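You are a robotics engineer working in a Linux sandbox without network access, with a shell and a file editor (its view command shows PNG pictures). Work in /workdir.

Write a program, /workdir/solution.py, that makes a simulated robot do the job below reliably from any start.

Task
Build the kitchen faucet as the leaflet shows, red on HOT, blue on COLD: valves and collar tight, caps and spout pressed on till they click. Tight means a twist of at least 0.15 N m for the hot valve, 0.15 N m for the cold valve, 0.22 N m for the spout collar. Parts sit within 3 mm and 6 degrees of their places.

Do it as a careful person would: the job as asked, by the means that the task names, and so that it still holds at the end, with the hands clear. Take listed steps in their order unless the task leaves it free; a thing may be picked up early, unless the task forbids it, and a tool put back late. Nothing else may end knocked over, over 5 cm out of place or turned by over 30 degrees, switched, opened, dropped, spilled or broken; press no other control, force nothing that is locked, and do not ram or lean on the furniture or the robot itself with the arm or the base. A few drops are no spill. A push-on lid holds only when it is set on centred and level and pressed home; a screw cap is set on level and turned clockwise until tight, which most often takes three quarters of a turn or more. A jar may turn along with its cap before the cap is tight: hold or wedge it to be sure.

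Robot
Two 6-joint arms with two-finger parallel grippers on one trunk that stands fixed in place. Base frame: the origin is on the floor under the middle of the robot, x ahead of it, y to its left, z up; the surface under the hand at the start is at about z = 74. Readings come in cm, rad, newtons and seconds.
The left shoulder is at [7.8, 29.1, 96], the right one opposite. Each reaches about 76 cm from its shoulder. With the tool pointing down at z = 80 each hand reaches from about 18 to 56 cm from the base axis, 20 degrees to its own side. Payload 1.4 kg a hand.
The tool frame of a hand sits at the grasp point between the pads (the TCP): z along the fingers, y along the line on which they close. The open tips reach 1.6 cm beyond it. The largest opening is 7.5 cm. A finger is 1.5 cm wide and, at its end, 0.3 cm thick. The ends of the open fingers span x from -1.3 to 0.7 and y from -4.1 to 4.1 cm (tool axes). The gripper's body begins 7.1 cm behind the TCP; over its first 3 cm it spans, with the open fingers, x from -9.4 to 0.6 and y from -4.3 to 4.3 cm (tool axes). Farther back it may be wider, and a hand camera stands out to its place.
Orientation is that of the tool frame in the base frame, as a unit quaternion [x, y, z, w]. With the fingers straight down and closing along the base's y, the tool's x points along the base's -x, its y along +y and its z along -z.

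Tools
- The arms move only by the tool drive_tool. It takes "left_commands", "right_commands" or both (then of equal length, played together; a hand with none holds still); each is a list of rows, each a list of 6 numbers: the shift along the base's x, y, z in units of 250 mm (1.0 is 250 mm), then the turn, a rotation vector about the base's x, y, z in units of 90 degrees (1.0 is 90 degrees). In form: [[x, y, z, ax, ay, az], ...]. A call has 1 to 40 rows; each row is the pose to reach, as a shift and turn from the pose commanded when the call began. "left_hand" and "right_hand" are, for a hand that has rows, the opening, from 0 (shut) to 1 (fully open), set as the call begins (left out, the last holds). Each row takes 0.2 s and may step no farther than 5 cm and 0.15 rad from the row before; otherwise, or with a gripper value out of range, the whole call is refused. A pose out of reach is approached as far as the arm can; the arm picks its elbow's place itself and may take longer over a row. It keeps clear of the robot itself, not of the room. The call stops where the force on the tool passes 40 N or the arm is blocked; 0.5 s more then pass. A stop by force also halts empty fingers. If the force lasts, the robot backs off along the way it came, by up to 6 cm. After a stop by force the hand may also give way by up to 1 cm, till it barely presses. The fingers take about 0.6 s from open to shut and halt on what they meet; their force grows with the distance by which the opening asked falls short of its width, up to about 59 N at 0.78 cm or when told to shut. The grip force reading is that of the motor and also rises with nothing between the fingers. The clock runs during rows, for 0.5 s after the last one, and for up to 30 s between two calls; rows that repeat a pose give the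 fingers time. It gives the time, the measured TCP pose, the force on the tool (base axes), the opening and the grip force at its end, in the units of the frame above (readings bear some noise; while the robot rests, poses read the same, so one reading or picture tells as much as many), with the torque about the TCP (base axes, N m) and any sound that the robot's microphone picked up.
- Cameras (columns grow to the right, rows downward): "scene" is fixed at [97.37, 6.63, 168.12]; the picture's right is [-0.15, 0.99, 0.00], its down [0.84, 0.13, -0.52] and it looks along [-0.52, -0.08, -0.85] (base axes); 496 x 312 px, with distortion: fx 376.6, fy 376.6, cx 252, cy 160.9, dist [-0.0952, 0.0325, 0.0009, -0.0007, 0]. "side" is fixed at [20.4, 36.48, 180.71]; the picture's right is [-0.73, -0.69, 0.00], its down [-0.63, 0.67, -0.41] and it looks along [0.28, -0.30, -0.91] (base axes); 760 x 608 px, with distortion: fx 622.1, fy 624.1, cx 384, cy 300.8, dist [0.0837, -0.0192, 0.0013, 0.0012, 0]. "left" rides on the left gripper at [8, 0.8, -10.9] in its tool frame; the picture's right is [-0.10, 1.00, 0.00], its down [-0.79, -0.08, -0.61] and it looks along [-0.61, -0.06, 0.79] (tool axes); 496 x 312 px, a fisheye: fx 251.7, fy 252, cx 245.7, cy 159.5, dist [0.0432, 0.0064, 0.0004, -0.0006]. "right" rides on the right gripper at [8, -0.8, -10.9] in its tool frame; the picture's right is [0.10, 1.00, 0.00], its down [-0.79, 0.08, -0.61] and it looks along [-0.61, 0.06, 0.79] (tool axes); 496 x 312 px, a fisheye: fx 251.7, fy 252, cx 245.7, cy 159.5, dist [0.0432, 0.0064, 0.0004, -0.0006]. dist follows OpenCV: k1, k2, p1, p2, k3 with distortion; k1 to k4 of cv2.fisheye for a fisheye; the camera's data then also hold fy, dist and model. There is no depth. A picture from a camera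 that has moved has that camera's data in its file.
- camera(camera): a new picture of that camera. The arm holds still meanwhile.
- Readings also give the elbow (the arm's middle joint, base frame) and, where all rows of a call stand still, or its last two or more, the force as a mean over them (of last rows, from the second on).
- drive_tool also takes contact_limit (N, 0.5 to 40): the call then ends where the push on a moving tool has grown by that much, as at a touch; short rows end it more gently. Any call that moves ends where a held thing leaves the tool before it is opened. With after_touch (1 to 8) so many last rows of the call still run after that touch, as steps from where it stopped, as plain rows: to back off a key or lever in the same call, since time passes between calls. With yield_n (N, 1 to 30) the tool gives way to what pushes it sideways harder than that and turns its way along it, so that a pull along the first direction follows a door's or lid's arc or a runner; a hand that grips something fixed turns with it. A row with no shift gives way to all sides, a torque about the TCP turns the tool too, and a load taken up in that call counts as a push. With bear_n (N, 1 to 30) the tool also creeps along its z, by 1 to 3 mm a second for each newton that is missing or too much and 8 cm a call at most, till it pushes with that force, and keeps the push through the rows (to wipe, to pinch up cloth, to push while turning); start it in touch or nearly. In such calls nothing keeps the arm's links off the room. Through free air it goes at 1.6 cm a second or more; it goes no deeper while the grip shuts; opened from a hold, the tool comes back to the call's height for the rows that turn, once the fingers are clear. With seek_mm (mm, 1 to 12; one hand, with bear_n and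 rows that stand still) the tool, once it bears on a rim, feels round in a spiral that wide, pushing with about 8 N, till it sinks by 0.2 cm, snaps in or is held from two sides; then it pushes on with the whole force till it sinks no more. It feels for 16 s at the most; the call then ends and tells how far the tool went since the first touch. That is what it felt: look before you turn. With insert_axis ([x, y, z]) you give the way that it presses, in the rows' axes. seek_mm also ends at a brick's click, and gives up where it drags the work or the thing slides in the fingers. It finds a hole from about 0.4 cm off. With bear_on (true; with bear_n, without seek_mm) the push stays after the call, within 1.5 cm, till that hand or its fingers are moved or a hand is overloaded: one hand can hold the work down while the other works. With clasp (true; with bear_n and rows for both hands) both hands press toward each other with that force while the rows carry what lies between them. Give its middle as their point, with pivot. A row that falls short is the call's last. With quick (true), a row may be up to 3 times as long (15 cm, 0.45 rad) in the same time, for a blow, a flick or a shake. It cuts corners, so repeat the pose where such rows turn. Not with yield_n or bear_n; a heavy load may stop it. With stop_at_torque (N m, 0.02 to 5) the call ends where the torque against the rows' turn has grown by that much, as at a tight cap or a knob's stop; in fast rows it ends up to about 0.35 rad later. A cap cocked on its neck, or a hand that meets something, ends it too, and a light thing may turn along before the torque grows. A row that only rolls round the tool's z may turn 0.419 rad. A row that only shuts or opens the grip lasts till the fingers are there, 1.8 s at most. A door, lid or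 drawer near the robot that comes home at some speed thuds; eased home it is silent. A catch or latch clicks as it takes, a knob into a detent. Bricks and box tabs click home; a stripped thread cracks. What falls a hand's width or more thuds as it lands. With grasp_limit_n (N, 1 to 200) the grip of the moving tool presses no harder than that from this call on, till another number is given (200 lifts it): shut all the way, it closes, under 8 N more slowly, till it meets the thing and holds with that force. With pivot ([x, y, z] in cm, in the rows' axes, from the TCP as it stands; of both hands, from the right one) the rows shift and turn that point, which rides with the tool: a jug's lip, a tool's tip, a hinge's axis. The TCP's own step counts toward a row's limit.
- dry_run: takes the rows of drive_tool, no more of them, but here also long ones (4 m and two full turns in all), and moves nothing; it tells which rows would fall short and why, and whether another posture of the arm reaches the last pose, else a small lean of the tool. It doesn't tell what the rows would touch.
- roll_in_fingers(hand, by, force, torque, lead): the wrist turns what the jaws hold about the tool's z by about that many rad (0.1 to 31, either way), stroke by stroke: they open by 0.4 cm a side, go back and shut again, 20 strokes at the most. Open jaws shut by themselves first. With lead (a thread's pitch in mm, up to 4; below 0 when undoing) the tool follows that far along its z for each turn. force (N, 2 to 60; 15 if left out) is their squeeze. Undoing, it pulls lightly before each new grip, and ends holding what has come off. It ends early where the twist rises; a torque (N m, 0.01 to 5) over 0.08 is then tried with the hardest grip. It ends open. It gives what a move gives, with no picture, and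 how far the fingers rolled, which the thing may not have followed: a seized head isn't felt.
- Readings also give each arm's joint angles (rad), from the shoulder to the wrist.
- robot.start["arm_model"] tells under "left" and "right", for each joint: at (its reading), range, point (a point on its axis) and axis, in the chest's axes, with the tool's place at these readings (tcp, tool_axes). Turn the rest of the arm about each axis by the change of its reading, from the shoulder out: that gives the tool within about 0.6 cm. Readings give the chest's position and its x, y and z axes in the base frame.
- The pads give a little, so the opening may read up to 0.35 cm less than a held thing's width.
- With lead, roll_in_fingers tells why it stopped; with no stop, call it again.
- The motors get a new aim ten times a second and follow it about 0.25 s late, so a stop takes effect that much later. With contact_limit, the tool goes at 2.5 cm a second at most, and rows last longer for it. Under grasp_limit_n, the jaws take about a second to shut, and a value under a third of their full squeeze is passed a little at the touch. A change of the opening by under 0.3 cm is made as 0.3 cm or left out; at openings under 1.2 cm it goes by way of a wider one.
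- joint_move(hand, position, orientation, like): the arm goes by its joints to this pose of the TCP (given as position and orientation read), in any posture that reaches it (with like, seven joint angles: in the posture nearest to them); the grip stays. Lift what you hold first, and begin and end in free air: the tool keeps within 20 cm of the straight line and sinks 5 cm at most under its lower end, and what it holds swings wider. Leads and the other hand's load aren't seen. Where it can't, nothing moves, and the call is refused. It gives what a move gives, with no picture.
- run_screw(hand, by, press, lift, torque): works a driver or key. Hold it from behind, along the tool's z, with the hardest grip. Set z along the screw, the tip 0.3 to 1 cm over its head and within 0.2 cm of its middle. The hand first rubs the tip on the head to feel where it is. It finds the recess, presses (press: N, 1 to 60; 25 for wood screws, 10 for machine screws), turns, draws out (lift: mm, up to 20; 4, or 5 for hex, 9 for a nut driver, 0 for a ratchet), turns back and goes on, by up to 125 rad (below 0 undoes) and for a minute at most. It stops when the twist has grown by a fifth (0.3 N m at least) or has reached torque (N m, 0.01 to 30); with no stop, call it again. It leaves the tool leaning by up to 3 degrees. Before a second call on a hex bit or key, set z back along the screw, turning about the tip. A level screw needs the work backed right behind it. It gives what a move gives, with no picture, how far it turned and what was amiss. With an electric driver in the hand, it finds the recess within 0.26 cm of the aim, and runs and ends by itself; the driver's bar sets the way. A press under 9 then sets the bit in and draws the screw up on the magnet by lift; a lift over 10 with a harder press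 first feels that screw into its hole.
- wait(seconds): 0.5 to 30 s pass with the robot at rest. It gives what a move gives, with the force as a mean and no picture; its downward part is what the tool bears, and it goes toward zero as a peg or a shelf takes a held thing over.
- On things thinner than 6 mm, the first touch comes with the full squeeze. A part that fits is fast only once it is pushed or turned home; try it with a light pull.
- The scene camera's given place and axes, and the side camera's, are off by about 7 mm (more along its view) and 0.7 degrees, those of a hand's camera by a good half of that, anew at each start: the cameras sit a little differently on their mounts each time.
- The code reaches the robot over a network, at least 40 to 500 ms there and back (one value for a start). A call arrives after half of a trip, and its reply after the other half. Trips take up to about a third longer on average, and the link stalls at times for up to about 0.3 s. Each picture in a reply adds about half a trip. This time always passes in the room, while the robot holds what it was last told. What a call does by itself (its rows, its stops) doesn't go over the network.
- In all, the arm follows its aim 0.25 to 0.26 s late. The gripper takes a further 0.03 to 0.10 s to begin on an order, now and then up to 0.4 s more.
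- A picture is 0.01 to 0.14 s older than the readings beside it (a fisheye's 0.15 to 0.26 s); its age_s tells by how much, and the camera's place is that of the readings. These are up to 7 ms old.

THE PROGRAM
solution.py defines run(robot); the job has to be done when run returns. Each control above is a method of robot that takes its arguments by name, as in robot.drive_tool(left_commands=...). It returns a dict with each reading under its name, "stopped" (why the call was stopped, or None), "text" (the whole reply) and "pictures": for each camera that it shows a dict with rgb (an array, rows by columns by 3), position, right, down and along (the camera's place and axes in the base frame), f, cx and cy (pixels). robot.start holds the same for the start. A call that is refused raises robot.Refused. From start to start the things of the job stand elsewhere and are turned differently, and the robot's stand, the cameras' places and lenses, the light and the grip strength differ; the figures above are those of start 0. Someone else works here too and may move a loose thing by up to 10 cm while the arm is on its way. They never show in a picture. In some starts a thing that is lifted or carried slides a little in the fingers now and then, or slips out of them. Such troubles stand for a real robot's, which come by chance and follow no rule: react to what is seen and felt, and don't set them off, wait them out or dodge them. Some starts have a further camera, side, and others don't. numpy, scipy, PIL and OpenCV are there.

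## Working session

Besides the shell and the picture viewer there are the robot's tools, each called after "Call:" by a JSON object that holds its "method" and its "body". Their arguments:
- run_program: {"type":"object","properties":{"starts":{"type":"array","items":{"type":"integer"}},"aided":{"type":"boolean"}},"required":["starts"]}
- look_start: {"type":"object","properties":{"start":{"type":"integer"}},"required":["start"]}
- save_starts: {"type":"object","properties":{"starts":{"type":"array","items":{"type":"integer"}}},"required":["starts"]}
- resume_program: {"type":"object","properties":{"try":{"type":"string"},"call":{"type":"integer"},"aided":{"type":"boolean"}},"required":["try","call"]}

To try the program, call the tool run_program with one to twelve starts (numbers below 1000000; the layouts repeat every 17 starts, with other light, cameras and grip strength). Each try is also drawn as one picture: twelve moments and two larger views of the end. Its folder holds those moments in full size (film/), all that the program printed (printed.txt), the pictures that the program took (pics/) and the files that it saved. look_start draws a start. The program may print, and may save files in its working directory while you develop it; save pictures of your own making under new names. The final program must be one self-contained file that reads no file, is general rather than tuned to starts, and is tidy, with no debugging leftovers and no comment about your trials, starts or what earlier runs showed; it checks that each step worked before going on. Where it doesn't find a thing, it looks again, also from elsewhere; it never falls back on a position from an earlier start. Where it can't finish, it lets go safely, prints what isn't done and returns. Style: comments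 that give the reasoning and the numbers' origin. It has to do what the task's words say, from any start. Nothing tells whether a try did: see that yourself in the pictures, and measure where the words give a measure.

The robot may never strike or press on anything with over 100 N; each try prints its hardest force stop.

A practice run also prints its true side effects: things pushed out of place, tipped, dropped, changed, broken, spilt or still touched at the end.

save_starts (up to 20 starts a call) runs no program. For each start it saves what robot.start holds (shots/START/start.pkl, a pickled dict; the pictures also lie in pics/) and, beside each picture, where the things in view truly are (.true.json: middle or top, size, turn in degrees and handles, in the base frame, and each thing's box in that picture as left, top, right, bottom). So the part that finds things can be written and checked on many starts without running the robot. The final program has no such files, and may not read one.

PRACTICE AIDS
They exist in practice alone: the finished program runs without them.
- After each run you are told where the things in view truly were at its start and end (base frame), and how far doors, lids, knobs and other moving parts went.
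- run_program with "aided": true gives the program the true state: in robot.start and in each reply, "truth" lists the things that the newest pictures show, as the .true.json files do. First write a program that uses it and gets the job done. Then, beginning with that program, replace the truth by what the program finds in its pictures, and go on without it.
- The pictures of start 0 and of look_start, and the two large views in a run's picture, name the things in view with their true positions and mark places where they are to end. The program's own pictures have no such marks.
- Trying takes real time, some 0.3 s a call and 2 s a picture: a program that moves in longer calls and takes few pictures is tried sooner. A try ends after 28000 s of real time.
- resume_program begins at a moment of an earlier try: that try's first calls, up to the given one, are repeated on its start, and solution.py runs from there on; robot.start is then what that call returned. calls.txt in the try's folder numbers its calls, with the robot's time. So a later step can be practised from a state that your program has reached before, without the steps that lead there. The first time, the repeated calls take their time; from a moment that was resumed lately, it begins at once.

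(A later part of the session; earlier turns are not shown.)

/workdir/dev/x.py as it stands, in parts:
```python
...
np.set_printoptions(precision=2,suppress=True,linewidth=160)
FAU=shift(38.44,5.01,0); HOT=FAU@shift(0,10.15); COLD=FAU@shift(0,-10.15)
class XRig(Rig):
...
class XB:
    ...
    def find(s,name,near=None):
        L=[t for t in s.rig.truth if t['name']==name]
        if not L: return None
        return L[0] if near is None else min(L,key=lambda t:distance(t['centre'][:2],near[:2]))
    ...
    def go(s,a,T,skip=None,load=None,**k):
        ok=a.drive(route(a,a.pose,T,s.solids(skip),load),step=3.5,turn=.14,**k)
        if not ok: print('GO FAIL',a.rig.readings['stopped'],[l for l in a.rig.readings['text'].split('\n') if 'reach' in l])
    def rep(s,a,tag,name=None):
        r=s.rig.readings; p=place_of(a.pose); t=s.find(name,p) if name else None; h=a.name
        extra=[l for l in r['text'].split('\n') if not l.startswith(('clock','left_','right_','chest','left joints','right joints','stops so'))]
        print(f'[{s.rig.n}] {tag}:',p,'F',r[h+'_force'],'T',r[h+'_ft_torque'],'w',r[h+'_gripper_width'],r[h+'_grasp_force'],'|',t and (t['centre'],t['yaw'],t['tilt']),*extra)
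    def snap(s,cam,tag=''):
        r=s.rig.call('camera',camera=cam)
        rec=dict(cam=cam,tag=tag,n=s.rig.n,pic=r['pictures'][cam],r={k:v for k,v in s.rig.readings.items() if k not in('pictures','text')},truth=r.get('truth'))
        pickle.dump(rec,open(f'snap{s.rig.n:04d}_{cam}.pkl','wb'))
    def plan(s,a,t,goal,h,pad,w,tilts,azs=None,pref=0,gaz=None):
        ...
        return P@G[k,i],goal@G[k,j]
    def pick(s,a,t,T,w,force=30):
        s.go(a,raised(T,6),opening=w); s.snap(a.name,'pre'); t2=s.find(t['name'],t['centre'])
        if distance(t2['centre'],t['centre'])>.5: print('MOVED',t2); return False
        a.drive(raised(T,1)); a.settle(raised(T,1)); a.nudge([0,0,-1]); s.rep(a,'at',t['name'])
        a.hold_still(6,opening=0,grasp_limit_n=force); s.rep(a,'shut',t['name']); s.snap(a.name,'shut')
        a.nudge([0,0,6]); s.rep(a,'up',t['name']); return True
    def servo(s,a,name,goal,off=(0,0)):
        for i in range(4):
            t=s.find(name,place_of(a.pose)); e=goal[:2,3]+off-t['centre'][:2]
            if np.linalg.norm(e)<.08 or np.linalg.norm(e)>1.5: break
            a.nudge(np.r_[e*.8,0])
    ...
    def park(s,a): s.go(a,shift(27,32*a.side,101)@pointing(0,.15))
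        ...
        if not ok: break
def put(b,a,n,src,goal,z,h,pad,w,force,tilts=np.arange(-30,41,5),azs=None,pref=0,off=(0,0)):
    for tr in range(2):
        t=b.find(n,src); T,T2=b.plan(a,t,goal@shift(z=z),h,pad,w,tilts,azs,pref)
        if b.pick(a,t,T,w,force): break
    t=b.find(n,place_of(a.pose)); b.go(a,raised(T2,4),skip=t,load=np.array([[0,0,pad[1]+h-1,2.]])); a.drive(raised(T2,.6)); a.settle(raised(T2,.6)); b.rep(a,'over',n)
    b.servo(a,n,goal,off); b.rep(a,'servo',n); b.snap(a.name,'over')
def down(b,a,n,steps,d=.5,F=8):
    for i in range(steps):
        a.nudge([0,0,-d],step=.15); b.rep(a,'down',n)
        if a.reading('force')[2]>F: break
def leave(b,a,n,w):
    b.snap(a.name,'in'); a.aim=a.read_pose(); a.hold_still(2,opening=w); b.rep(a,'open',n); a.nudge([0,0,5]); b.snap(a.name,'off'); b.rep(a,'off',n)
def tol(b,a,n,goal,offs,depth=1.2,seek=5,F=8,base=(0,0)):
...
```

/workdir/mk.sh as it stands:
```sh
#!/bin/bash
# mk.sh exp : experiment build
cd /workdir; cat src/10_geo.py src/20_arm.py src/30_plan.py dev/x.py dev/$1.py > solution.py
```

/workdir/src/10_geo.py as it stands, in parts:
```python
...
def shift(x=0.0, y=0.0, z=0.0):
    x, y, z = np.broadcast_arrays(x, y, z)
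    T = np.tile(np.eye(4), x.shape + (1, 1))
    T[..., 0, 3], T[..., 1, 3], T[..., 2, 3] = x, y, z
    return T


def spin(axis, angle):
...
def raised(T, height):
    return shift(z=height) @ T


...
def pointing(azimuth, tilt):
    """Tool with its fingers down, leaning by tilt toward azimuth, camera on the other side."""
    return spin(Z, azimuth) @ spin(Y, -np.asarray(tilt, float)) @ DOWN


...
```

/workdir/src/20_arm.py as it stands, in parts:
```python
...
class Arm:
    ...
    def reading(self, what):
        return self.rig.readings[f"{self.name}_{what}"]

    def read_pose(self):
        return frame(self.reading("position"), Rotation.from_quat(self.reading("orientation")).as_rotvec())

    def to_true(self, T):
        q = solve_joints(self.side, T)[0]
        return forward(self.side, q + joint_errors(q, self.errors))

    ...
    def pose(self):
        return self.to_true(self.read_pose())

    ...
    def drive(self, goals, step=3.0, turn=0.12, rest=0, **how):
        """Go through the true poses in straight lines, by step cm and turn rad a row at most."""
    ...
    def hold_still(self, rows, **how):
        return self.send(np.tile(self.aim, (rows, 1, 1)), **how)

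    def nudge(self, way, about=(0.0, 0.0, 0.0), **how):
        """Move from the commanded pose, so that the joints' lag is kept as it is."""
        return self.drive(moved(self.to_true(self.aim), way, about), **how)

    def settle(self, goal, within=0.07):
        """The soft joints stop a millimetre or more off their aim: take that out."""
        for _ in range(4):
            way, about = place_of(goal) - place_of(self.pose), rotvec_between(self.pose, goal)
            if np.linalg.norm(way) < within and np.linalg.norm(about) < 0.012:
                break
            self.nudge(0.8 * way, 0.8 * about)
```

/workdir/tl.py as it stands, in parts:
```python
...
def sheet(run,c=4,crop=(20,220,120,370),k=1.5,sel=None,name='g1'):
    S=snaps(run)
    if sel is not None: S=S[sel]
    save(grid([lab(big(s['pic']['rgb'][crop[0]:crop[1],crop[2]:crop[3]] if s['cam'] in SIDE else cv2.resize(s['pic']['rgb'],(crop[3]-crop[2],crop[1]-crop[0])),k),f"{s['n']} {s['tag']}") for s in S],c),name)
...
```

Call:
{"method": "resume_program", "body": {"try": "014_start8", "call": 318, "aided": true}}

```text
start 8: the program ran to its end; ended at 716 s after 134 calls; force stops 2, the hardest at 45 N; side effects: none; picture: runs/015_start8/film.png
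truly, at the start (base frame, cm): jumper washer middle [18.7, 13.6, 75.4], turned -109.0 degrees; valve shroud middle [24.8, 47.0, 76.6], turned 26.0 degrees; cross handle middle [25.3, -31.0, 74.8], turned -173.0 degrees; jumper washer middle [23.4, 30.3, 75.4], turned -149.0 degrees; valve shroud middle [25.1, 18.7, 76.6], turned 65.0 degrees; cross handle middle [21.3, -9.8, 74.8], turned -75.0 degrees; spout seal middle [25.7, -7.0, 74.2], turned -61.0 degrees; hot valve middle [49.5, 36.1, 75.3], turned -97.0 degrees; hot index cap middle [24.4, 1.5, 74.8], turned 110.0 degrees; cold valve middle [42.0, 44.6, 75.3], turned 12.0 degrees; cold index cap middle [21.1, 39.2, 74.8], turned -131.0 degrees; spout collar middle [30.3, 8.2, 75.7], turned -168.0 degrees; swan neck spout middle [47.4, -27.2, 83.5], turned -91.0 degrees; valve board middle [41.5, 34.0, 75.2], turned -90.0 degrees; spout board middle [46.6, -24.2, 75.6], turned -91.0 degrees; faucet leaflet middle [65.2, 18.0, 87.3], turned -93.0 degrees
truly, at the end (base frame, cm): jumper washer middle [20.4, 8.0, 74.6], turned 80.0 degrees; valve shroud middle [24.8, 47.0, 76.6], turned 26.0 degrees; cross handle middle [25.3, -31.0, 74.8], turned -173.0 degrees; valve shroud middle [28.0, 20.6, 76.6], turned 66.0 degrees; cross handle middle [21.3, -9.8, 74.8], turned -75.0 degrees; spout seal middle [37.1, 2.7, 78.6], turned -9.0 degrees; hot valve middle [38.5, 15.2, 82.8], turned -72.0 degrees; hot index cap middle [24.4, 1.5, 74.8], turned 110.0 degrees; cold valve middle [42.0, 44.6, 75.3], turned 12.0 degrees; spout collar middle [38.5, 5.0, 81.8], turned 163.0 degrees; swan neck spout middle [47.4, -27.2, 83.5], turned -91.0 degrees; faucet leaflet middle [65.2, 18.0, 87.3], turned -93.0 degrees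; valve board middle [41.5, 34.0, 75.2], turned -90.0 degrees; spout board middle [46.6, -24.2, 75.6], turned -91.0 degrees
 35)
plan spout collar tilt 80 az 180 0 cost 0.02 0.01
[64] at: [29.84  7.49 76.43] F [-0.7, 1.0, 0.3] T [0.01, 0.01, 0.02] w 4.64 0.0 | ([30.5, 7.9, 75.7], -59.0, 90)
[65] shut: [29.87  7.47 76.43] F [0.4, -1.0, 2.4] T [0.0, 0.04, 0.01] w 3.29 59.0 | ([30.5, 8.0, 75.7], -61.0, 90)
[67] up: [29.65  7.72 82.18] F [0.2, 0.0, -2.4] T [-0.03, -0.02, -0.08] w 3.29 58.7 | ([30.2, 8.2, 81.3], -60.0, 90)
[75] over: [37.71  4.98 84.42] F [0.0, -0.6, -2.6] T [-0.03, -0.03, -0.03] w 3.29 58.8 | ([38.7, 5.2, 83.9], 167.0, 2)
83 off [ 0.06 -0.01] plain: sank 0.4 at [ 0.06 -0.01] tilt 1 F [-6.7, 1.8, 5.2] | seek 17s sank 0.6 at [0.36 0.49] tilt 4 F [-0.2, -1.5, 8.2] ['the left tool went since the first touch: [0.35, 0.59, -0.23]']
92 off [ 0.16 -0.01] plain: sank 0.5 at [ 0.46 -0.11] tilt 3 F [-2.4, 0.5, 3.3] | seek 17s sank 0.7 at [-0.14  0.39] tilt 6 F [-2.0, -3.1, 8.0] ['the left tool went since the first touch: [-0.53, 0.58, -0.22]']
103 off [-0.14  0.19] plain: sank 0.6 at [ 0.26 -0.01] tilt 6 F [-0.3, -1.1, 2.3] | seek 17s sank 1.0 at [-0.34 -1.21] tilt 7 F [3.0, 1.2, 7.8] ['the left tool went since the first touch: [-0.72, -1.17, -0.39]']
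111 off [-0.34 -0.01] plain: sank 1.0 at [-0.24 -0.21] tilt 10 F [-0.4, -0.1, 1.7] | seek 8s sank 2.0 at [0.46 0.09] tilt 10 F [0.1, 0.0, 0.3] ['the left tool went since the first touch: [0.47, 0.33, -0.94]', 'stopped in row 3 (left hand): it sank and bears again, or is held from two sides; the commanded pose is now the measured one']
117 off [ 0.06 -0.41] plain: sank 1.3 at [ 0.06 -0.51] tilt 8 F [-0.5, 1.2, 1.1]
[125] down: [37.62  4.74 83.86] F [-0.4, -0.8, -1.9] T [0.0, 0.01, 0.03] w 3.28 59.1 | ([38.5, 5.0, 83.4], 164.0, 9)
[126] down: [37.64  4.81 83.39] F [-0.2, 1.2, 0.5] T [0.02, 0.01, 0.03] w 3.28 59.2 | ([38.5, 5.0, 83.0], 164.0, 9)
[127] down: [37.69  4.67 83.28] F [0.5, 0.3, 0.8] T [0.02, -0.04, 0.04] w 3.28 59.3 | ([38.6, 4.9, 82.9], 164.0, 8)
[128] down: [37.86  4.63 83.04] F [0.7, 0.0, 0.3] T [0.0, -0.02, 0.0] w 3.28 59.5 | ([38.7, 4.9, 82.7], 165.0, 8)
[129] down: [37.85  4.67 82.39] F [0.8, -0.4, -1.3] T [-0.01, -0.05, 0.04] w 3.28 59.2 | ([38.8, 5.0, 82.0], 165.0, 8)
[130] down: [37.85  4.72 82.32] F [-4.6, 2.7, 16.9] T [0.07, 4.13, 0.1] w 3.28 58.8 | ([38.7, 4.9, 82.1], 165.0, 7)
[132] open: [37.85  4.66 82.41] F [-6.6, 2.2, 15.9] T [0.27, 2.61, -0.24] w 4.57 0.1 | ([38.5, 5.0, 81.8], 163.0, 0)
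[134] off: [37.9   4.81 86.87] F [-0.4, -0.8, -1.3] T [-0.04, -0.04, 0.0] w 4.57 0.2 | ([38.5, 5.0, 81.8], 163.0, 0)
```

```bash
cd /workdir; cut -c1-330 runs/015_start8/printed.txt | head -22; python - <<'E'
from tl import *
sheet('015',c=5,crop=(20,230,130,360),k=1.3)
E
```

```text
plan spout seal tilt 25 az 290 320 cost 0.0 0.0
[8] at: [26.05 -6.55 75.96] F [-1.2, 3.6, 10.7] T [-0.16, -0.2, 0.03] w 4.79 0.1 | ([25.7, -7.0, 74.2], -61.0, 0)
[9] shut: [25.97 -6.79 75.96] F [0.9, 0.5, 9.9] T [0.05, 0.06, -0.01] w 2.03 5.7 | ([25.5, -7.2, 74.3], -57.0, 0)
[11] up: [25.97 -6.71 81.37] F [0.5, 0.3, -0.5] T [0.01, 0.03, 0.03] w 2.03 6.2 | ([25.4, -7.1, 79.5], -57.0, 0)
[16] over: [38.    5.35 82.73] F [-0.9, -0.4, 0.5] T [0.03, 0.02, -0.03] w 2.03 6.4 | ([39.1, 4.9, 81.2], 34.0, 1)
[18] servo: [37.41  5.46 82.62] F [-0.1, -0.2, -0.7] T [-0.01, 0.01, -0.01] w 2.03 5.9 | ([38.5, 5.0, 81.0], 34.0, 1)
24 off [ 0.16 -0.01] plain: sank 0.5 at [ 0.06 -0.01] tilt 0 F [-1.8, 1.7, 8.8] | seek 17s sank 0.5 at [-0.04  0.19] tilt 0 F [-2.4, 1.1, 3.8] ['the left tool went since the first touch: [-0.08, 0.15, -0.66]']
35 off [0.06 0.19] plain: sank 1.4 at [-0.14  0.19] tilt 2 F [-2.3, 0.4, 1.0]
41 off [-0.24 -0.01] plain: sank 1.4 at [-0.14  0.09] tilt 3 F [0.1, 1.2, 2.9]
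[48] down: [37.69  5.42 82.19] F [-0.2, -0.2, 0.2] T [0.0, -0.02, 0.0] w 2.03 6.4 | ([38.5, 4.9, 81.8], 34.0, 2)
[49] down: [37.67  5.33 81.78] F [-0.5, 0.1, 0.8] T [0.03, -0.01, 0.01] w 2.03 6.1 | ([38.5, 4.9, 81.4], 34.0, 2)
[50] down: [37.64  5.46 81.21] F [0.3, -0.2, 0.1] T [0.03, -0.03, 0.0] w 2.03 6.6 | ([38.5, 5.0, 80.8], 34.0, 2)
[51] down: [37.67  5.41 80.96] F [-1.0, 1.9, 4.1] T [-0.02, 0.01, -0.03] w 2.03 6.3 | ([38.5, 5.0, 80.7], 34.0, 1)
[52] down: [37.76  5.35 80.37] F [-1.5, 0.2, 7.0] T [-0.01, -0.03, 0.01] w 2.03 6.8 | ([38.6, 4.9, 80.6], 33.0, 1)
[54] open: [37.62  5.42 80.22] F [0.2, 0.4, 1.2] T [0.01, -0.01, 0.03] w 4.64 0.1 | ([38.7, 4.8, 80.1], 35.0, 35)
[56] off: [37.58  5.45 85.  ] F [1.0, -0.8, -1.7] T [-0.07, -0.04, -0.01] w 4.64 0.0 | ([38.7, 4.8, 80.1], 36.0, 35)
plan spout collar tilt 80 az 180 0 cost 0.02 0.01
[64] at: [29.84  7.49 76.43] F [-0.7, 1.0, 0.3] T [0.01, 0.01, 0.02] w 4.64 0.0 | ([30.5, 7.9, 75.7], -59.0, 90)
[65] shut: [29.87  7.47 76.43] F [0.4, -1.0, 2.4] T [0.0, 0.04, 0.01] w 3.29 59.0 | ([30.5, 8.0, 75.7], -61.0, 90)
[67] up: [29.65  7.72 82.18] F [0.2, 0.0, -2.4] T [-0.03, -0.02, -0.08] w 3.29 58.7 | ([30.2, 8.2, 81.3], -60.0, 90)
[75] over: [37.71  4.98 84.42] F [0.0, -0.6, -2.6] T [-0.03, -0.03, -0.03] w 3.29 58.8 | ([38.7, 5.2, 83.9], 167.0, 2)
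83 off [ 0.06 -0.01] plain: sank 0.4 at [ 0.06 -0.01] tilt 1 F [-6.7, 1.8, 5.2] | seek 17s sank 0.6 at [0.36 0.49] tilt 4 F [-0.2, -1.5, 8.2] ['the left tool went since the first touch: [0.35, 0.59, -0.23]']
```

View /workdir/v/g1.png

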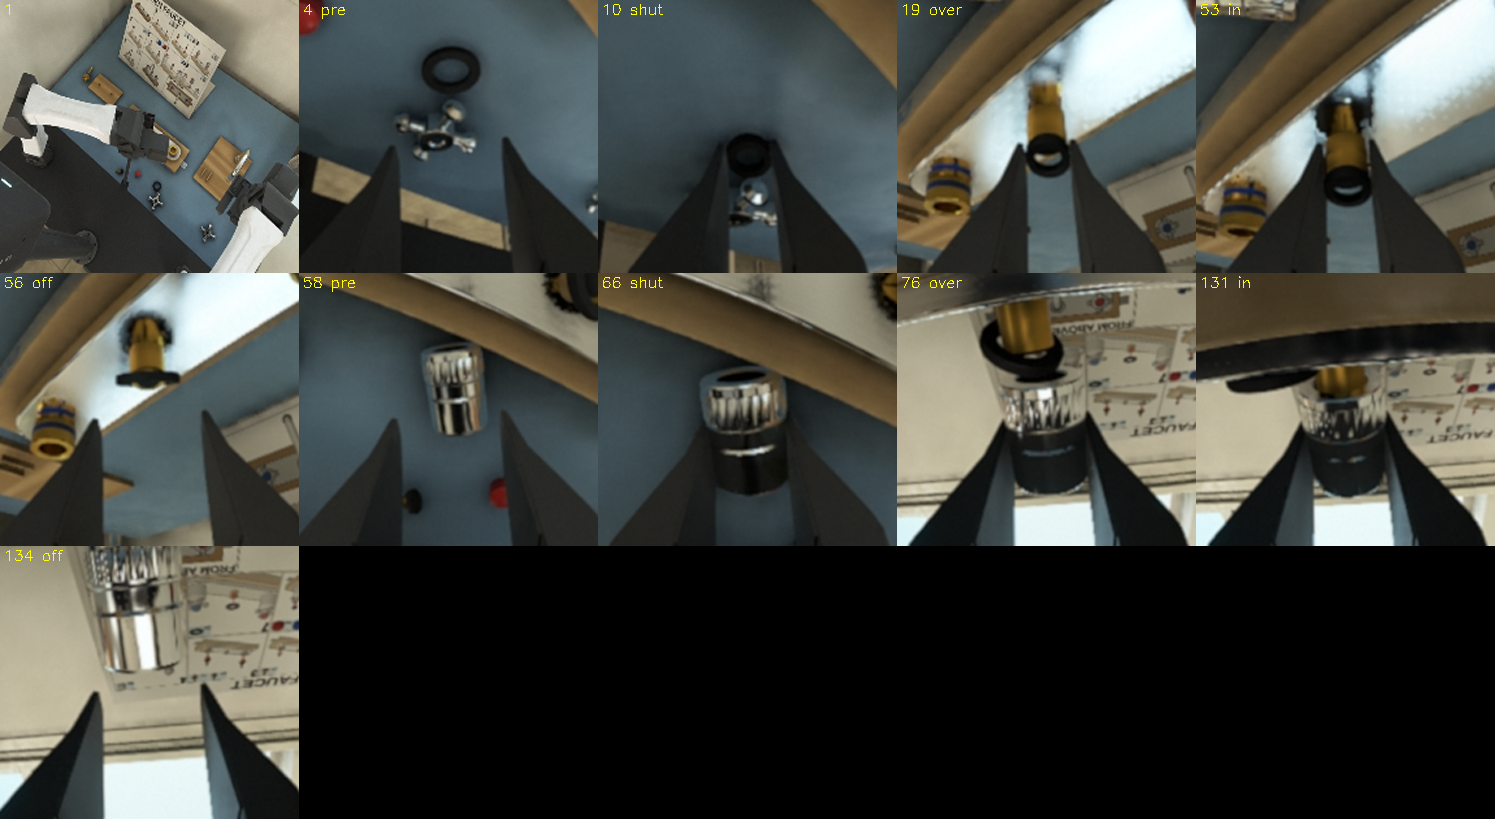

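```bash
cd /workdir
python - <<'E'
s=open('/workdir/dev/x.py').read()
s=s.replace("FAU=shift(38.44,5.01,0)","FAU=shift(38.49,5.01,0)")
s=s.replace("def pick(s,a,t,T,w,force=30):","def pick(s,a,t,T,w,force=30,shut=0):").replace("a.hold_still(6,opening=0,grasp_limit_n=force); s.rep(a,'shut'","a.hold_still(6,opening=shut,grasp_limit_n=force); s.rep(a,'shut'")
s=s.replace("pref=0,off=(0,0)):","pref=0,off=(0,0),shut=0):").replace("if b.pick(a,t,T,w,force): break","if b.pick(a,t,T,w,force,shut): break")
s+='''
def screw(b,a,n,c,h,w,az0,tilt=.25,span=2.09,N=14):
    T=lambda az,z=0: c@shift(z=h+z)@pointing(az,tilt)@shift(0,0,-1)
    tot=0
    for i in range(N):
        a.drive([T(z) for z in np.linspace(az0-span,az0,8)[1:]] if i else T(az0),opening=w)
        a.hold_still(1,opening=0,grasp_limit_n=60); y0=b.find(n)['yaw']
        ok=a.drive([T(z,-.35) for z in np.linspace(az0,az0-span,20)[1:]],stop_at_torque=.4); t=b.find(n); tot+=(y0-t['yaw']+30)%360-30
        print(b.rig.n,tot,t['centre'],a.reading('ft_torque'),a.reading('force'),a.width,b.rig.readings['stopped'] or '')
        if not ok:
            for k in range(3): a.nudge([0,0,0],[0,0,-.05],rest=2); print('  ',b.find(n)['yaw'],a.reading('ft_torque'),a.width,b.rig.readings.get('sound',''))
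            a.aim=a.read_pose()
        a.hold_still(1,opening=w)
        if not ok: break
    a.nudge([0,0,8])
'''
open('/workdir/dev/x.py','w').write(s)
E
cat > dev/f6.py <<'E'
def run(robot):
    b=XB(robot); a=b.R; b.park(b.L)
    n='spout seal'; put(b,a,n,[25,-7],FAU,80.6,.3,(0,1.4),4.8,30,pref=15,shut=3.1)
    tol(b,a,n,FAU,[(0,0),(.15,0),(0,.15)],1.4,0)
    down(b,a,n,3,.5,6); leave(b,a,n,4.6); b.park(a); a=b.L
    n='spout collar'; S=shift(31,26,74)
    for tr in range(2):
        t=dict(b.find(n)); t['yaw']=-154; T,T2=b.plan(a,t,S,3.3,(-.2,.6),4.8,np.arange(-80,81,5))
        if b.pick(a,t,T,4.8,60): break
    a.nudge([0,0,6]); b.go(a,raised(T2,4),skip=b.find(n)); a.drive(raised(T2,.6)); down(b,a,n,4,.3,4); leave(b,a,n,4.8)
    put(b,a,n,[31,26],FAU,80.6,3.3,(0,.8),4.8,60,pref=15)
    tol(b,a,n,FAU,[(0,0),(.1,0),(0,.15),(-.2,0),(0,-.3),(.4,0)],1.6,5)
    down(b,a,n,6,.5,6); a.aim=a.read_pose(); a.hold_still(1,opening=4.6)
    screw(b,a,n,FAU,b.find(n)['foot_top_z'][0]+3,4.6,.3); b.snap('left','collar'); b.park(a)
    a=b.R; n='swan neck spout'; t=b.find(n); yaw=math.radians(t['yaw']+90)
    P=shift(*t['centre'][:2],t['foot_top_z'][0])@spin(Z,yaw)@shift(5.5); ph=.35
    G=shift(-5.5*(1-math.cos(ph)),0,10.5+5.5*math.sin(ph))@pointing(0,ph)@shift(0,0,-.6)
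    b.go(a,raised(P@G,6),opening=4.5,skip=t); b.snap('right','pre'); a.drive(P@G); a.settle(P@G); b.rep(a,'at',n)
    a.hold_still(5,opening=0,grasp_limit_n=60); b.rep(a,'shut',n); b.snap('right','shut'); a.nudge([0,0,4],step=.5); b.rep(a,'up',n); print(b.find(n))
    a.nudge([0,0,8]); T2=FAU@shift(z=84.2)@G; a.drive(raised(T2,2)); a.drive(T2); a.settle(T2); b.rep(a,'over',n); b.snap('right','over')
    for az in(-1.57,-.8):
        b.go(b.L,FAU@shift(z=87)@pointing(az,.55)@shift(0,0,-9),opening=7.5); b.snap('left','look')
    C=FAU@shift(-5.5); b.servo(a,n,C); b.rep(a,'servo',n); b.snap('left','look')
    tol(b,a,n,C,[(0,0),(.15,0),(0,.15),(-.3,0),(0,-.3)],1.4,5)
    down(b,a,n,14,.5,30); b.snap('left','in'); leave(b,a,n,4.5)
E
./mk.sh f6
```

```text
(no output)
```

Call:
{"method": "run_program", "body": {"starts": [8], "aided": true}}

```text
start 8: the program ran to its end; ended at 452 s after 300 calls; force stops 0; side effects: none; picture: runs/016_start8/film.png
truly, at the start (base frame, cm): jumper washer middle [18.7, 13.6, 75.4], turned -109.0 degrees; valve shroud middle [24.8, 47.0, 76.6], turned 26.0 degrees; cross handle middle [25.3, -31.0, 74.8], turned -173.0 degrees; jumper washer middle [23.4, 30.3, 75.4], turned -149.0 degrees; valve shroud middle [25.1, 18.7, 76.6], turned 65.0 degrees; cross handle middle [21.3, -9.8, 74.8], turned -75.0 degrees; spout seal middle [25.7, -7.0, 74.2], turned -61.0 degrees; hot valve middle [49.5, 36.1, 75.3], turned -97.0 degrees; hot index cap middle [24.4, 1.5, 74.8], turned 110.0 degrees; cold valve middle [42.0, 44.6, 75.3], turned 12.0 degrees; cold index cap middle [21.1, 39.2, 74.8], turned -131.0 degrees; spout collar middle [30.3, 8.2, 75.7], turned -168.0 degrees; swan neck spout middle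 [47.4, -27.2, 83.5], turned -91.0 degrees; valve board middle [41.5, 34.0, 75.2], turned -90.0 degrees; spout board middle [46.6, -24.2, 75.6], turned -91.0 degrees; faucet leaflet middle [65.2, 18.0, 87.3], turned -93.0 degrees
truly, at the end (base frame, cm): jumper washer middle [18.7, 13.6, 75.4], turned -109.0 degrees; valve shroud middle [24.8, 47.0, 76.6], turned 26.0 degrees; cross handle middle [25.3, -31.0, 74.8], turned -173.0 degrees; jumper washer middle [23.4, 30.3, 75.4], turned -149.0 degrees; valve shroud middle [25.1, 18.7, 76.6], turned 65.0 degrees; cross handle middle [21.3, -9.8, 74.8], turned -75.0 degrees; spout seal middle [25.6, -7.1, 74.2], turned -57.0 degrees; hot valve middle [49.5, 36.1, 75.3], turned -97.0 degrees; hot index cap middle [24.1, 2.2, 74.8], turned 110.0 degrees; cold valve middle [42.0, 44.6, 75.3], turned 12.0 degrees; cold index cap middle [21.1, 39.2, 74.8], turned -131.0 degrees; spout collar middle [38.5, 5.0, 81.3], turned 90.0 degrees; swan neck spout middle [33.0, 4.9, 90.1], turned -89.0 degrees; valve board middle [41.5, 34.0, 75.2], turned -90.0 degrees; faucet leaflet middle [65.2, 18.0, 87.3], turned -93.0 degrees; spout board middle [46.6, -24.2, 75.6], turned -91.0 degrees
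 tool went since the first touch: [0.07, -0.41, 0.0]']
[282] down: [38.3   4.79 96.65] F [1.8, 2.0, -0.8] T [-0.03, -0.09, -0.01] w 1.73 59.1 | ([33.0, 4.9, 92.2], -90.0, 1)
[283] down: [38.12  4.91 96.34] F [1.9, 1.7, 1.0] T [-0.01, -0.03, 0.0] w 1.73 59.0 | ([32.9, 4.9, 91.9], -90.0, 1)
[284] down: [38.16  4.92 95.77] F [0.5, 0.9, -0.4] T [0.0, 0.01, 0.02] w 1.73 59.1 | ([32.9, 5.0, 91.3], -90.0, 1)
[285] down: [38.14  4.9  95.25] F [2.4, 2.6, -1.3] T [-0.02, -0.07, -0.02] w 1.73 59.5 | ([32.9, 4.9, 90.8], -90.0, 1)
[286] down: [38.15  4.88 94.73] F [1.5, 2.3, -0.8] T [-0.01, -0.06, -0.04] w 1.73 59.2 | ([32.9, 4.9, 90.2], -90.0, 1)
[287] down: [38.14  4.83 94.49] F [-0.2, 1.4, 4.8] T [-0.03, 0.01, 0.01] w 1.73 58.8 | ([32.9, 4.9, 90.1], -90.0, 1)
[288] down: [38.08  4.8  94.39] F [0.2, 1.3, 9.5] T [-0.1, 0.07, 0.0] w 1.73 59.6 | ([32.8, 4.9, 90.0], -90.0, 1)
[289] down: [38.07  4.77 94.25] F [-3.2, -1.7, 13.2] T [-0.14, 0.12, -0.01] w 1.73 59.4 | ([32.8, 4.9, 90.0], -90.0, 2)
[290] down: [38.07  4.76 94.06] F [-1.6, 0.3, 19.5] T [-0.3, 0.15, -0.11] w 1.73 59.5 | ([32.8, 4.9, 90.0], -90.0, 1) heard: snap
[291] down: [38.32  4.83 94.  ] F [-2.3, -0.4, 21.6] T [-0.47, 0.18, -0.2] w 1.75 59.5 | ([33.0, 4.9, 90.1], -89.0, 0)
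[292] down: [38.32  4.83 94.  ] F [-2.0, 0.0, 20.7] T [-0.46, 0.19, -0.17] w 1.75 59.3 | ([33.0, 4.9, 90.1], -89.0, 0) right hand out of reach, approached as far as the arm can: row 3 (row 3: the arm would meet the other arm; short by 0.4 cm and 0.0 rad)
[293] down: [38.32  4.83 94.  ] F [-2.4, -0.3, 21.2] T [-0.4, 0.14, -0.16] w 1.75 59.2 | ([33.0, 4.9, 90.1], -89.0, 0) right hand out of reach, approached as far as the arm can: row 3 (row 3: the arm would meet the other arm; short by 0.4 cm and 0.0 rad)
[294] down: [38.32  4.83 94.  ] F [-2.3, -0.7, 21.8] T [-0.43, 0.15, -0.16] w 1.75 58.9 | ([33.0, 4.9, 90.1], -89.0, 0) right hand out of reach, approached as far as the arm can: row 3 (row 3: the arm would meet the other arm; short by 0.3 cm and 0.0 rad)
[295] down: [38.32  4.82 94.  ] F [-2.9, -0.7, 20.4] T [-0.44, 0.14, -0.14] w 1.75 58.6 | ([33.0, 4.9, 90.1], -89.0, 0) right hand out of reach, approached as far as the arm can: row 2 (row 2: the arm would meet the other arm; short by 0.3 cm and 0.0 rad)
[298] open: [38.26  4.8  92.83] F [0.6, -0.6, 0.9] T [-0.02, -0.02, 0.01] w 4.54 0.0 | ([33.0, 4.9, 90.1], -89.0, 0)
[300] off: [38.35  4.89 97.58] F [-1.8, -1.7, -1.7] T [0.02, -0.01, -0.02] w 4.54 0.1 | ([33.0, 4.9, 90.1], -89.0, 0)
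```

```bash
cd /workdir; cut -c1-300 runs/016_start8/printed.txt | sed 's/ T \[[^]]*\]//' | head -62; python - <<'E'
from tl import *
sheet('016',c=6,crop=(0,250,120,370),k=1)
E
```

```text
plan spout seal tilt -5 az 110 300 cost 0.0 0.05
[7] at: [25.75 -6.82 75.87] F [-0.3, -0.4, 0.6] w 4.81 0.1 | ([25.7, -7.0, 74.2], -61.0, 0)
[8] shut: [25.77 -6.87 75.87] F [-0.4, 0.1, 0.6] w 3.01 0.8 | ([25.6, -7.1, 74.2], -57.0, 1)
[10] up: [25.83 -6.92 81.61] F [0.3, 0.4, -0.7] w 3.01 0.0 | ([25.6, -7.1, 74.2], -57.0, 0)
[16] over: [38.33  4.78 82.65] F [1.5, 0.9, -1.1] w 3.01 0.0 | ([25.6, -7.1, 74.2], -57.0, 0)
[16] servo: [38.33  4.78 82.65] F [1.5, 0.9, -1.1] w 3.01 0.0 | ([25.6, -7.1, 74.2], -57.0, 0)
19 off [-12.89 -12.11] plain: sank 0.0 at [-12.89 -12.11] tilt 0 F [-0.8, 0.5, 0.6]
26 off [-12.89 -12.11] plain: sank 0.0 at [-12.89 -12.11] tilt 0 F [-0.7, 0.5, 0.1]
33 off [-12.89 -12.11] plain: sank 0.0 at [-12.89 -12.11] tilt 0 F [-0.5, 0.7, 0.8]
[40] down: [38.38  4.82 82.2 ] F [-1.3, -0.5, -0.4] w 3.01 0.1 | ([25.6, -7.1, 74.2], -57.0, 0)
[41] down: [38.26  4.72 81.57] F [1.0, 0.6, 0.1] w 3.01 0.0 | ([25.6, -7.1, 74.2], -57.0, 0)
[42] down: [38.35  4.8  81.16] F [-0.1, -0.6, 0.8] w 3.01 0.2 | ([25.6, -7.1, 74.2], -57.0, 0)
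[44] open: [38.26  4.74 80.87] F [0.2, 0.0, -0.1] w 4.61 0.1 | ([25.6, -7.1, 74.2], -57.0, 0)
[46] off: [38.23  4.66 85.85] F [1.2, 0.8, -0.2] w 4.61 0.1 | ([25.6, -7.1, 74.2], -57.0, 0)
plan spout collar tilt 60 az 160 290 cost 25.8 5.38
[53] at: [29.51  7.56 76.74] F [-0.6, 0.6, 7.1] w 4.77 0.1 | ([30.4, 8.1, 75.7], -60.0, 90)
[54] shut: [29.49  7.59 76.57] F [-0.3, 1.2, 5.2] w 3.28 58.5 | ([30.3, 8.4, 75.7], -64.0, 90)
[56] up: [29.49  7.47 82.08] F [0.3, -0.1, -2.6] w 3.28 59.2 | ([30.2, 8.3, 81.1], -59.0, 89)
[60] down: [30.63 26.84 77.5 ] F [0.0, 0.3, 0.1] w 3.28 58.6 | ([31.4, 26.0, 77.2], 123.0, 0)
[61] down: [30.62 26.88 77.24] F [-0.7, -0.9, 0.4] w 3.28 59.1 | ([31.4, 25.9, 76.9], 123.0, 0)
[62] down: [30.55 26.83 76.91] F [-0.2, 0.3, -0.8] w 3.28 58.8 | ([31.3, 25.9, 76.6], 123.0, 0)
[63] down: [30.59 26.79 76.67] F [-0.7, 0.0, 2.7] w 3.28 59.3 | ([31.3, 25.9, 76.4], 123.0, 0)
[65] open: [30.68 26.71 76.76] F [-0.3, -0.6, 1.1] w 4.79 0.0 | ([31.3, 25.8, 76.4], 123.0, 0)
[67] off: [30.63 26.65 81.65] F [-0.1, -0.9, -0.4] w 4.79 0.1 | ([31.3, 25.8, 76.4], 123.0, 0)
plan spout collar tilt 15 az 230 320 cost 0.0 0.0
[74] at: [30.95 25.9  78.08] F [-0.4, 0.1, 0.3] w 4.79 0.2 | ([31.3, 25.8, 76.4], 123.0, 0)
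[75] shut: [30.91 25.89 78.04] F [-0.8, 1.0, 0.2] w 3.29 59.0 | ([31.4, 25.9, 76.4], 123.0, 0)
[77] up: [30.91 25.99 83.9 ] F [0.3, 0.4, -2.1] w 3.29 58.6 | ([31.3, 25.9, 82.2], 123.0, 0)
[82] over: [38.38  5.14 85.29] F [-1.6, 1.4, -1.4] w 3.29 59.2 | ([38.6, 5.1, 83.5], 89.0, 1)
[86] servo: [38.15  4.85 85.3 ] F [-0.5, 0.0, -2.1] w 3.29 59.3 | ([38.5, 5.0, 83.5], 89.0, 1)
95 off [-0.09 -0.01] plain: sank 1.4 at [ 0.01 -0.01] tilt 1 F [-1.5, 1.6, -1.4]
105 off [ 0.11 -0.11] plain: sank 1.5 at [ 0.01 -0.01] tilt 1 F [-0.2, 0.1, -1.0]
114 off [0.01 0.19] plain: sank 1.5 at [ 0.01 -0.01] tilt 0 F [0.3, -1.0, 4.1]
121 off [-0.19 -0.01] plain: sank 1.4 at [ 0.01 -0.11] tilt 1 F [0.1, -0.3, 0.1]
131 off [ 0.01 -0.21] plain: sank 1.5 at [ 0.01 -0.01] tilt 0 F [1.8, 0.5, 1.4]
141 off [ 0.41 -0.01] plain: sank 0.6 at [0.41 0.09] tilt 0 F [-1.4, 0.8, 17.9] | seek 17s sank 0.6 at [0.41 0.19] tilt 3 F [-3.8, 4.6, 9.5] ['the left tool went since the first touch: [0.05, 0.14, -0.02]']
[151] down: [38.06  5.01 85.1 ] F [-0.6, 0.4, -0.9] w 3.26 59.3 | ([38.3, 5.1, 83.2], 92.0, 0)
[152] down: [38.12  5.01 84.67] F [0.4, 0.3, -0.2] w 3.26 59.6 | ([38.3, 5.1, 82.8], 92.0, 0)
[153] down: [38.19  4.96 84.22] F [0.3, 0.5, -1.5] w 3.26 59.6 | ([38.4, 5.0, 82.3], 92.0, 0)
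[154] down: [38.27  5.   83.73] F [0.7, -0.8, 1.1] w 3.26 59.0 | ([38.5, 5.0, 81.8], 92.0, 0)
[155] down: [38.27  5.03 83.63] F [-0.3, 1.1, 9.5] w 3.26 58.2 | ([38.5, 5.0, 81.8], 92.0, 0)
159 119.0 [38.5, 5.0, 81.8] [-0.1, -0.47, 0.04] [-4.8, 2.1, 1.9] 3.28 
163 238.0 [38.5, 5.0, 81.7] [-0.22, -0.43, 0.0] [-2.9, 2.5, 2.1] 3.29 
167 358.0 [38.5, 5.0, 81.7] [0.3, 0.38, 0.09] [0.2, -2.8, 7.3] 3.28 
171 477.0 [38.5, 5.0, 81.6] [-0.08, -0.17, 0.01] [-1.7, 0.5, 3.7] 3.28 
175 597.0 [38.5, 5.0, 81.5] [-0.21, -0.5, 0.06] [-5.1, 1.3, 1.3] 3.29 
179 716.0 [38.5, 5.0, 81.5] [0.09, -0.04, 0.01] [-2.5, 0.4, 4.8] 3.29 
183 836.0 [38.5, 5.0, 81.4] [-0.28, -0.39, 0.05] [-4.6, 1.5, 2.2] 3.29 
187 956.0 [38.5, 5.0, 81.4] [-0.14, -0.36, 0.03] [-4.0, 0.8, 4.4] 3.29 
191 1074.0 [38.5, 5.0, 81.3] [0.1, -0.05, 0.28] [-2.0, -0.2, 2.5] 3.29 
195 1081.0 [38.5, 5.0, 81.3] [0.01, 0.01, -0.08] [-0.8, 0.6, 0.2] 3.31 stopped in row 3 (left hand): the torque grew by the amount asked; the commanded pose is now the measured one
   90.0 [-0.36, -0.16, 0.35] 3.31 
   90.0 [0.31, 0.03, 0.73] 3.31 
   90.0 [-0.01, -0.04, 0.79] 3.33 
[209] at: [ 52.41 -27.27  87.68] F [0.0, 0.3, -1.2] w 4.61 0.1 | ([47.4, -27.2, 83.5], -91.0, 1)
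[210] shut: [ 52.51 -27.33  87.84] F [-0.5, 0.4, -0.4] w 1.73 59.3 | ([47.4, -27.2, 83.5], -91.0, 1)
[212] up: [ 52.48 -27.26  91.58] F [-0.5, -0.7, -3.0] w 1.73 58.9 | ([47.3, -27.2, 87.2], -91.0, 1)
{'name': 'swan neck spout', 'centre': [47.3, -27.2, 87.2], 'size': [2.2, 13.2, 17.1], 'yaw': -91.0, 'tilt': 1, 'foot_top_z': [78.5, 95.8]}
[217] over: [37.93  5.   97.14] F [-1.3, -2.1, -3.2] w 1.73 59.4 | ([32.8, 4.9, 92.7], -90.0, 1)
GO FAIL None ['left hand out of reach, approached as far as the arm can: row 14 (row 14: the arm would meet the other arm; short by 2.0 cm and 0.105 rad)']
GO FAIL None ['left hand out of reach, approached as far as the arm can: row 1 (row 1: the arm would meet the other arm; short by 1.5 cm and 0.122 rad)']
[226] servo: [38.01  5.01 97.14] F [-1.1, -2.1, -2.2] w 1.73 59.3 | ([32.8, 5.0, 92.7], -90.0, 1)
```

View /workdir/v/g1.png

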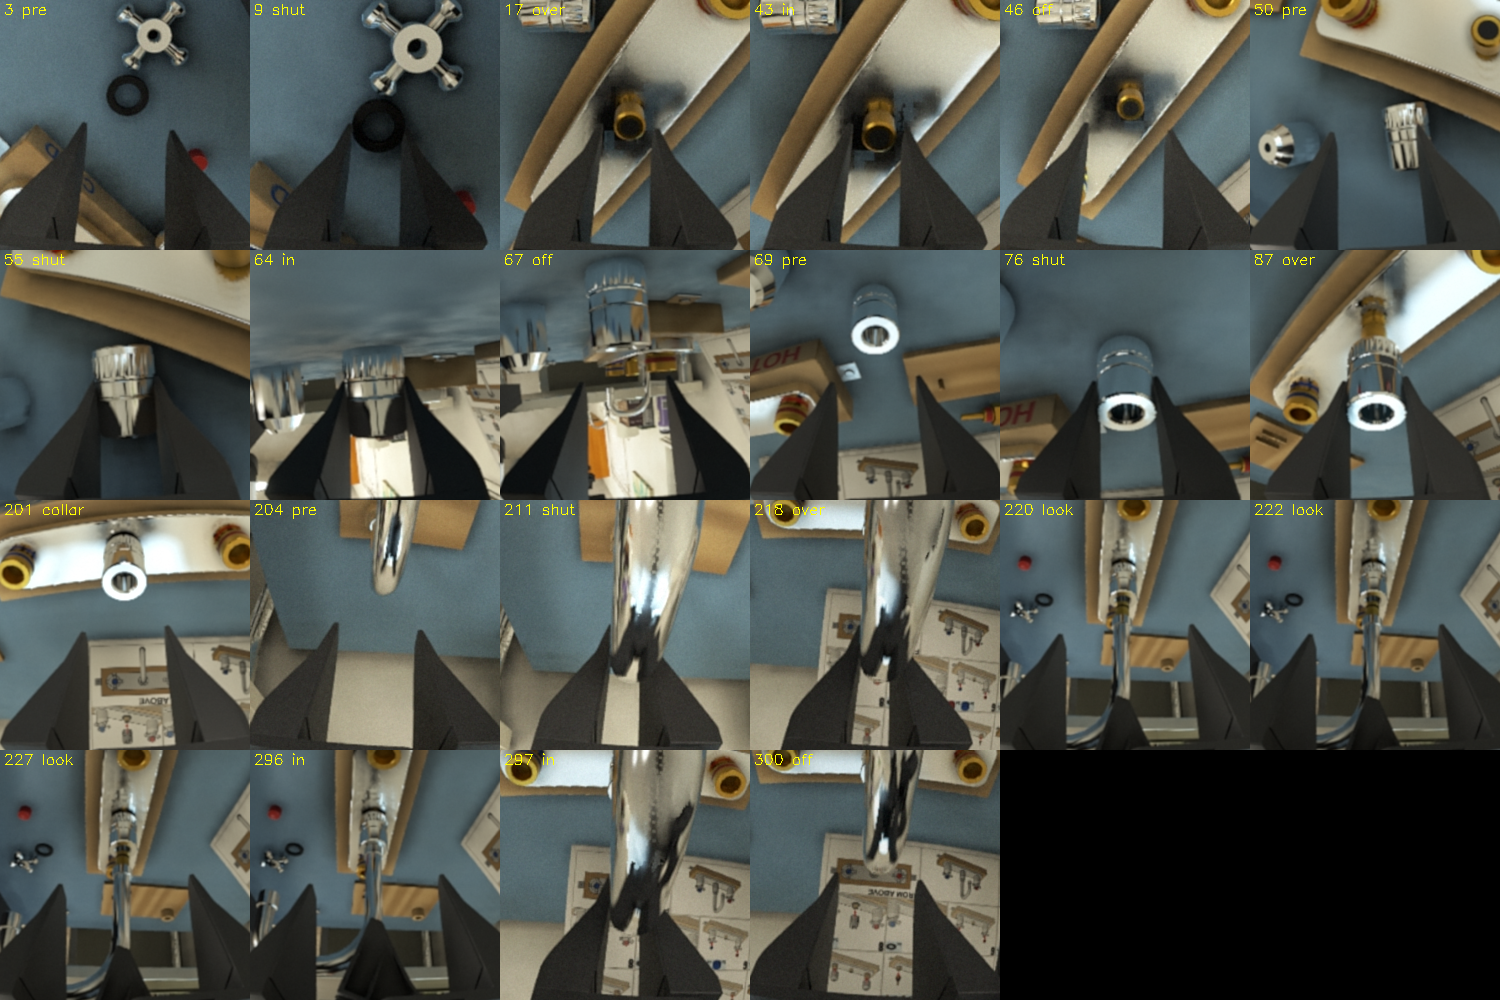

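```bash
cd /workdir; sed -n 63,68p runs/016_start8/printed.txt | cut -c1-330
cat > dev/f7.py <<'E'
def touch(b,a,n):
    for i in range(6):
        a.nudge([0,0,-.2],step=.1); b.rep(a,'touch',n)
        if a.reading('force')[2]>3: break
def run(robot):
    b=XB(robot); a=b.R; b.park(b.L)
    n='spout seal'; t=b.find(n); T,T2=b.plan(a,t,FAU@shift(z=80.6),.3,(0,1.4),4.8,[15,20,25])
    b.go(a,raised(T,6),opening=4.6); a.drive(raised(T,.4)); a.settle(raised(T,.4)); touch(b,a,n); a.nudge([0,0,a.pose[2,3]-a.to_true(a.aim)[2,3]+.05]); b.rep(a,'back',n)
    for w in(3.4,3.1,2.8): a.hold_still(3,opening=w); b.rep(a,'shut',n); b.snap('right',str(w))
    a.nudge([0,0,3]); b.rep(a,'up',n); b.go(a,raised(T2,3),skip=b.find(n)); a.drive(raised(T2,.5)); b.servo(a,n,FAU); b.rep(a,'over',n); b.snap('right','over')
    a.hold_still(3,opening=3.1); b.rep(a,'3.1',n); b.snap('right','3.1')
    tol(b,a,n,FAU,[(0,0),(.15,0),(0,.15)],1.4,0)
    down(b,a,n,3,.5,6); leave(b,a,n,4.6); b.park(a); a=b.L
    n='jumper washer'; put(b,a,n,[23.4,30.3],HOT,80.3,2.0,(0,1.0),2.6,40,pref=15)
    tol(b,a,n,HOT,[(0,0),(.1,0),(0,.2),(-.2,0),(0,-.3)],1.3,0); down(b,a,n,2,.5,6); leave(b,a,n,1.6)
    n='hot valve'
    for tr in range(2):
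        t=b.find(n); T,T2=b.plan(a,t,HOT@shift(z=80.3),5.3,(-.3,.6),2.6,np.arange(-80,81,5))
        if b.pick(a,t,T,2.6,60): break
    a.nudge([0,0,8]); b.go(a,raised(T2,5),skip=b.find(n)); a.drive(raised(T2,1.7)); a.settle(raised(T2,1.7)); b.servo(a,n,HOT); b.rep(a,'servo',n)
    tol(b,a,n,HOT,[(0,0),(.1,0),(0,.2),(-.2,0),(0,-.3)],2.2,0); down(b,a,n,6,.5,5); leave(b,a,n,2.5)
    b.go(a,HOT@shift(z=90)@pointing(.7,.25),opening=4.2); screw(b,a,n,HOT,81.5,4.2,.7)
    n='valve shroud'; put(b,a,n,[25,18],HOT,86.2,1.9,(0,.8),5.8,40); down(b,a,n,1,3.8)
    tol(b,a,n,HOT,[(.1,0),(0,.2),(-.3,0),(0,-.4)],3.4,0); down(b,a,n,1,3); down(b,a,n,5); leave(b,a,n,5.5); b.park(a); a=b.R
    n='cross handle'; put(b,a,n,[25,-31],HOT,86.2,.8,(0,.9),7.5,60,azs=np.arange(0,360,90),pref=15)
    tol(b,a,n,HOT,[(0,0),(.1,0),(0,.2),(-.2,0),(0,-.3)],1.5,0); down(b,a,n,8,.5,6); leave(b,a,n,7.5)
    n='hot index cap'; put(b,a,n,[21,-10],HOT,86.2,.75,(0,1.0),3.4,60)
    tol(b,a,n,HOT,[(0,0),(.1,0),(0,.2),(-.2,0),(0,-.3)],1.1,0);down(b,a,n,12,.4,15); leave(b,a,n,3.4)
E
./mk.sh f7
```

```text
234 off [ 0.01 -0.01] plain: sank 1.8 at [-0.09 -0.01] tilt 1 F [2.2, 2.2, -1.5]
242 off [0.21 0.19] plain: sank 1.7 at [-0.09 -0.01] tilt 1 F [2.2, 1.3, -0.8]
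253 off [-0.09  0.09] plain: sank 0.0 at [-0.09  0.09] tilt 1 F [-0.9, -1.7, -1.3] | seek 13s sank 0.1 at [-0.09  0.19] tilt 1 F [-0.3, -1.5, -1.7] []
260 off [-0.29 -0.01] plain: sank 1.4 at [-0.19 -0.01] tilt 1 F [1.5, 2.2, -0.9]
270 off [ 0.01 -0.31] plain: sank 0.6 at [ 0.01 -0.51] tilt 1 F [-1.6, -0.4, 7.8] | seek 17s sank 0.6 at [ 0.01 -0.81] tilt 3 F [-0.1, 1.7, 7.7] ['the right tool went since the first touch: [0.07, -0.41, 0.0]']
[282] down: [38.3   4.79 96.65] F [1.8, 2.0, -0.8] T [-0.03, -0.09, -0.01] w 1.73 59.1 | ([33.0, 4.9, 92.2], -90.0, 1)
```

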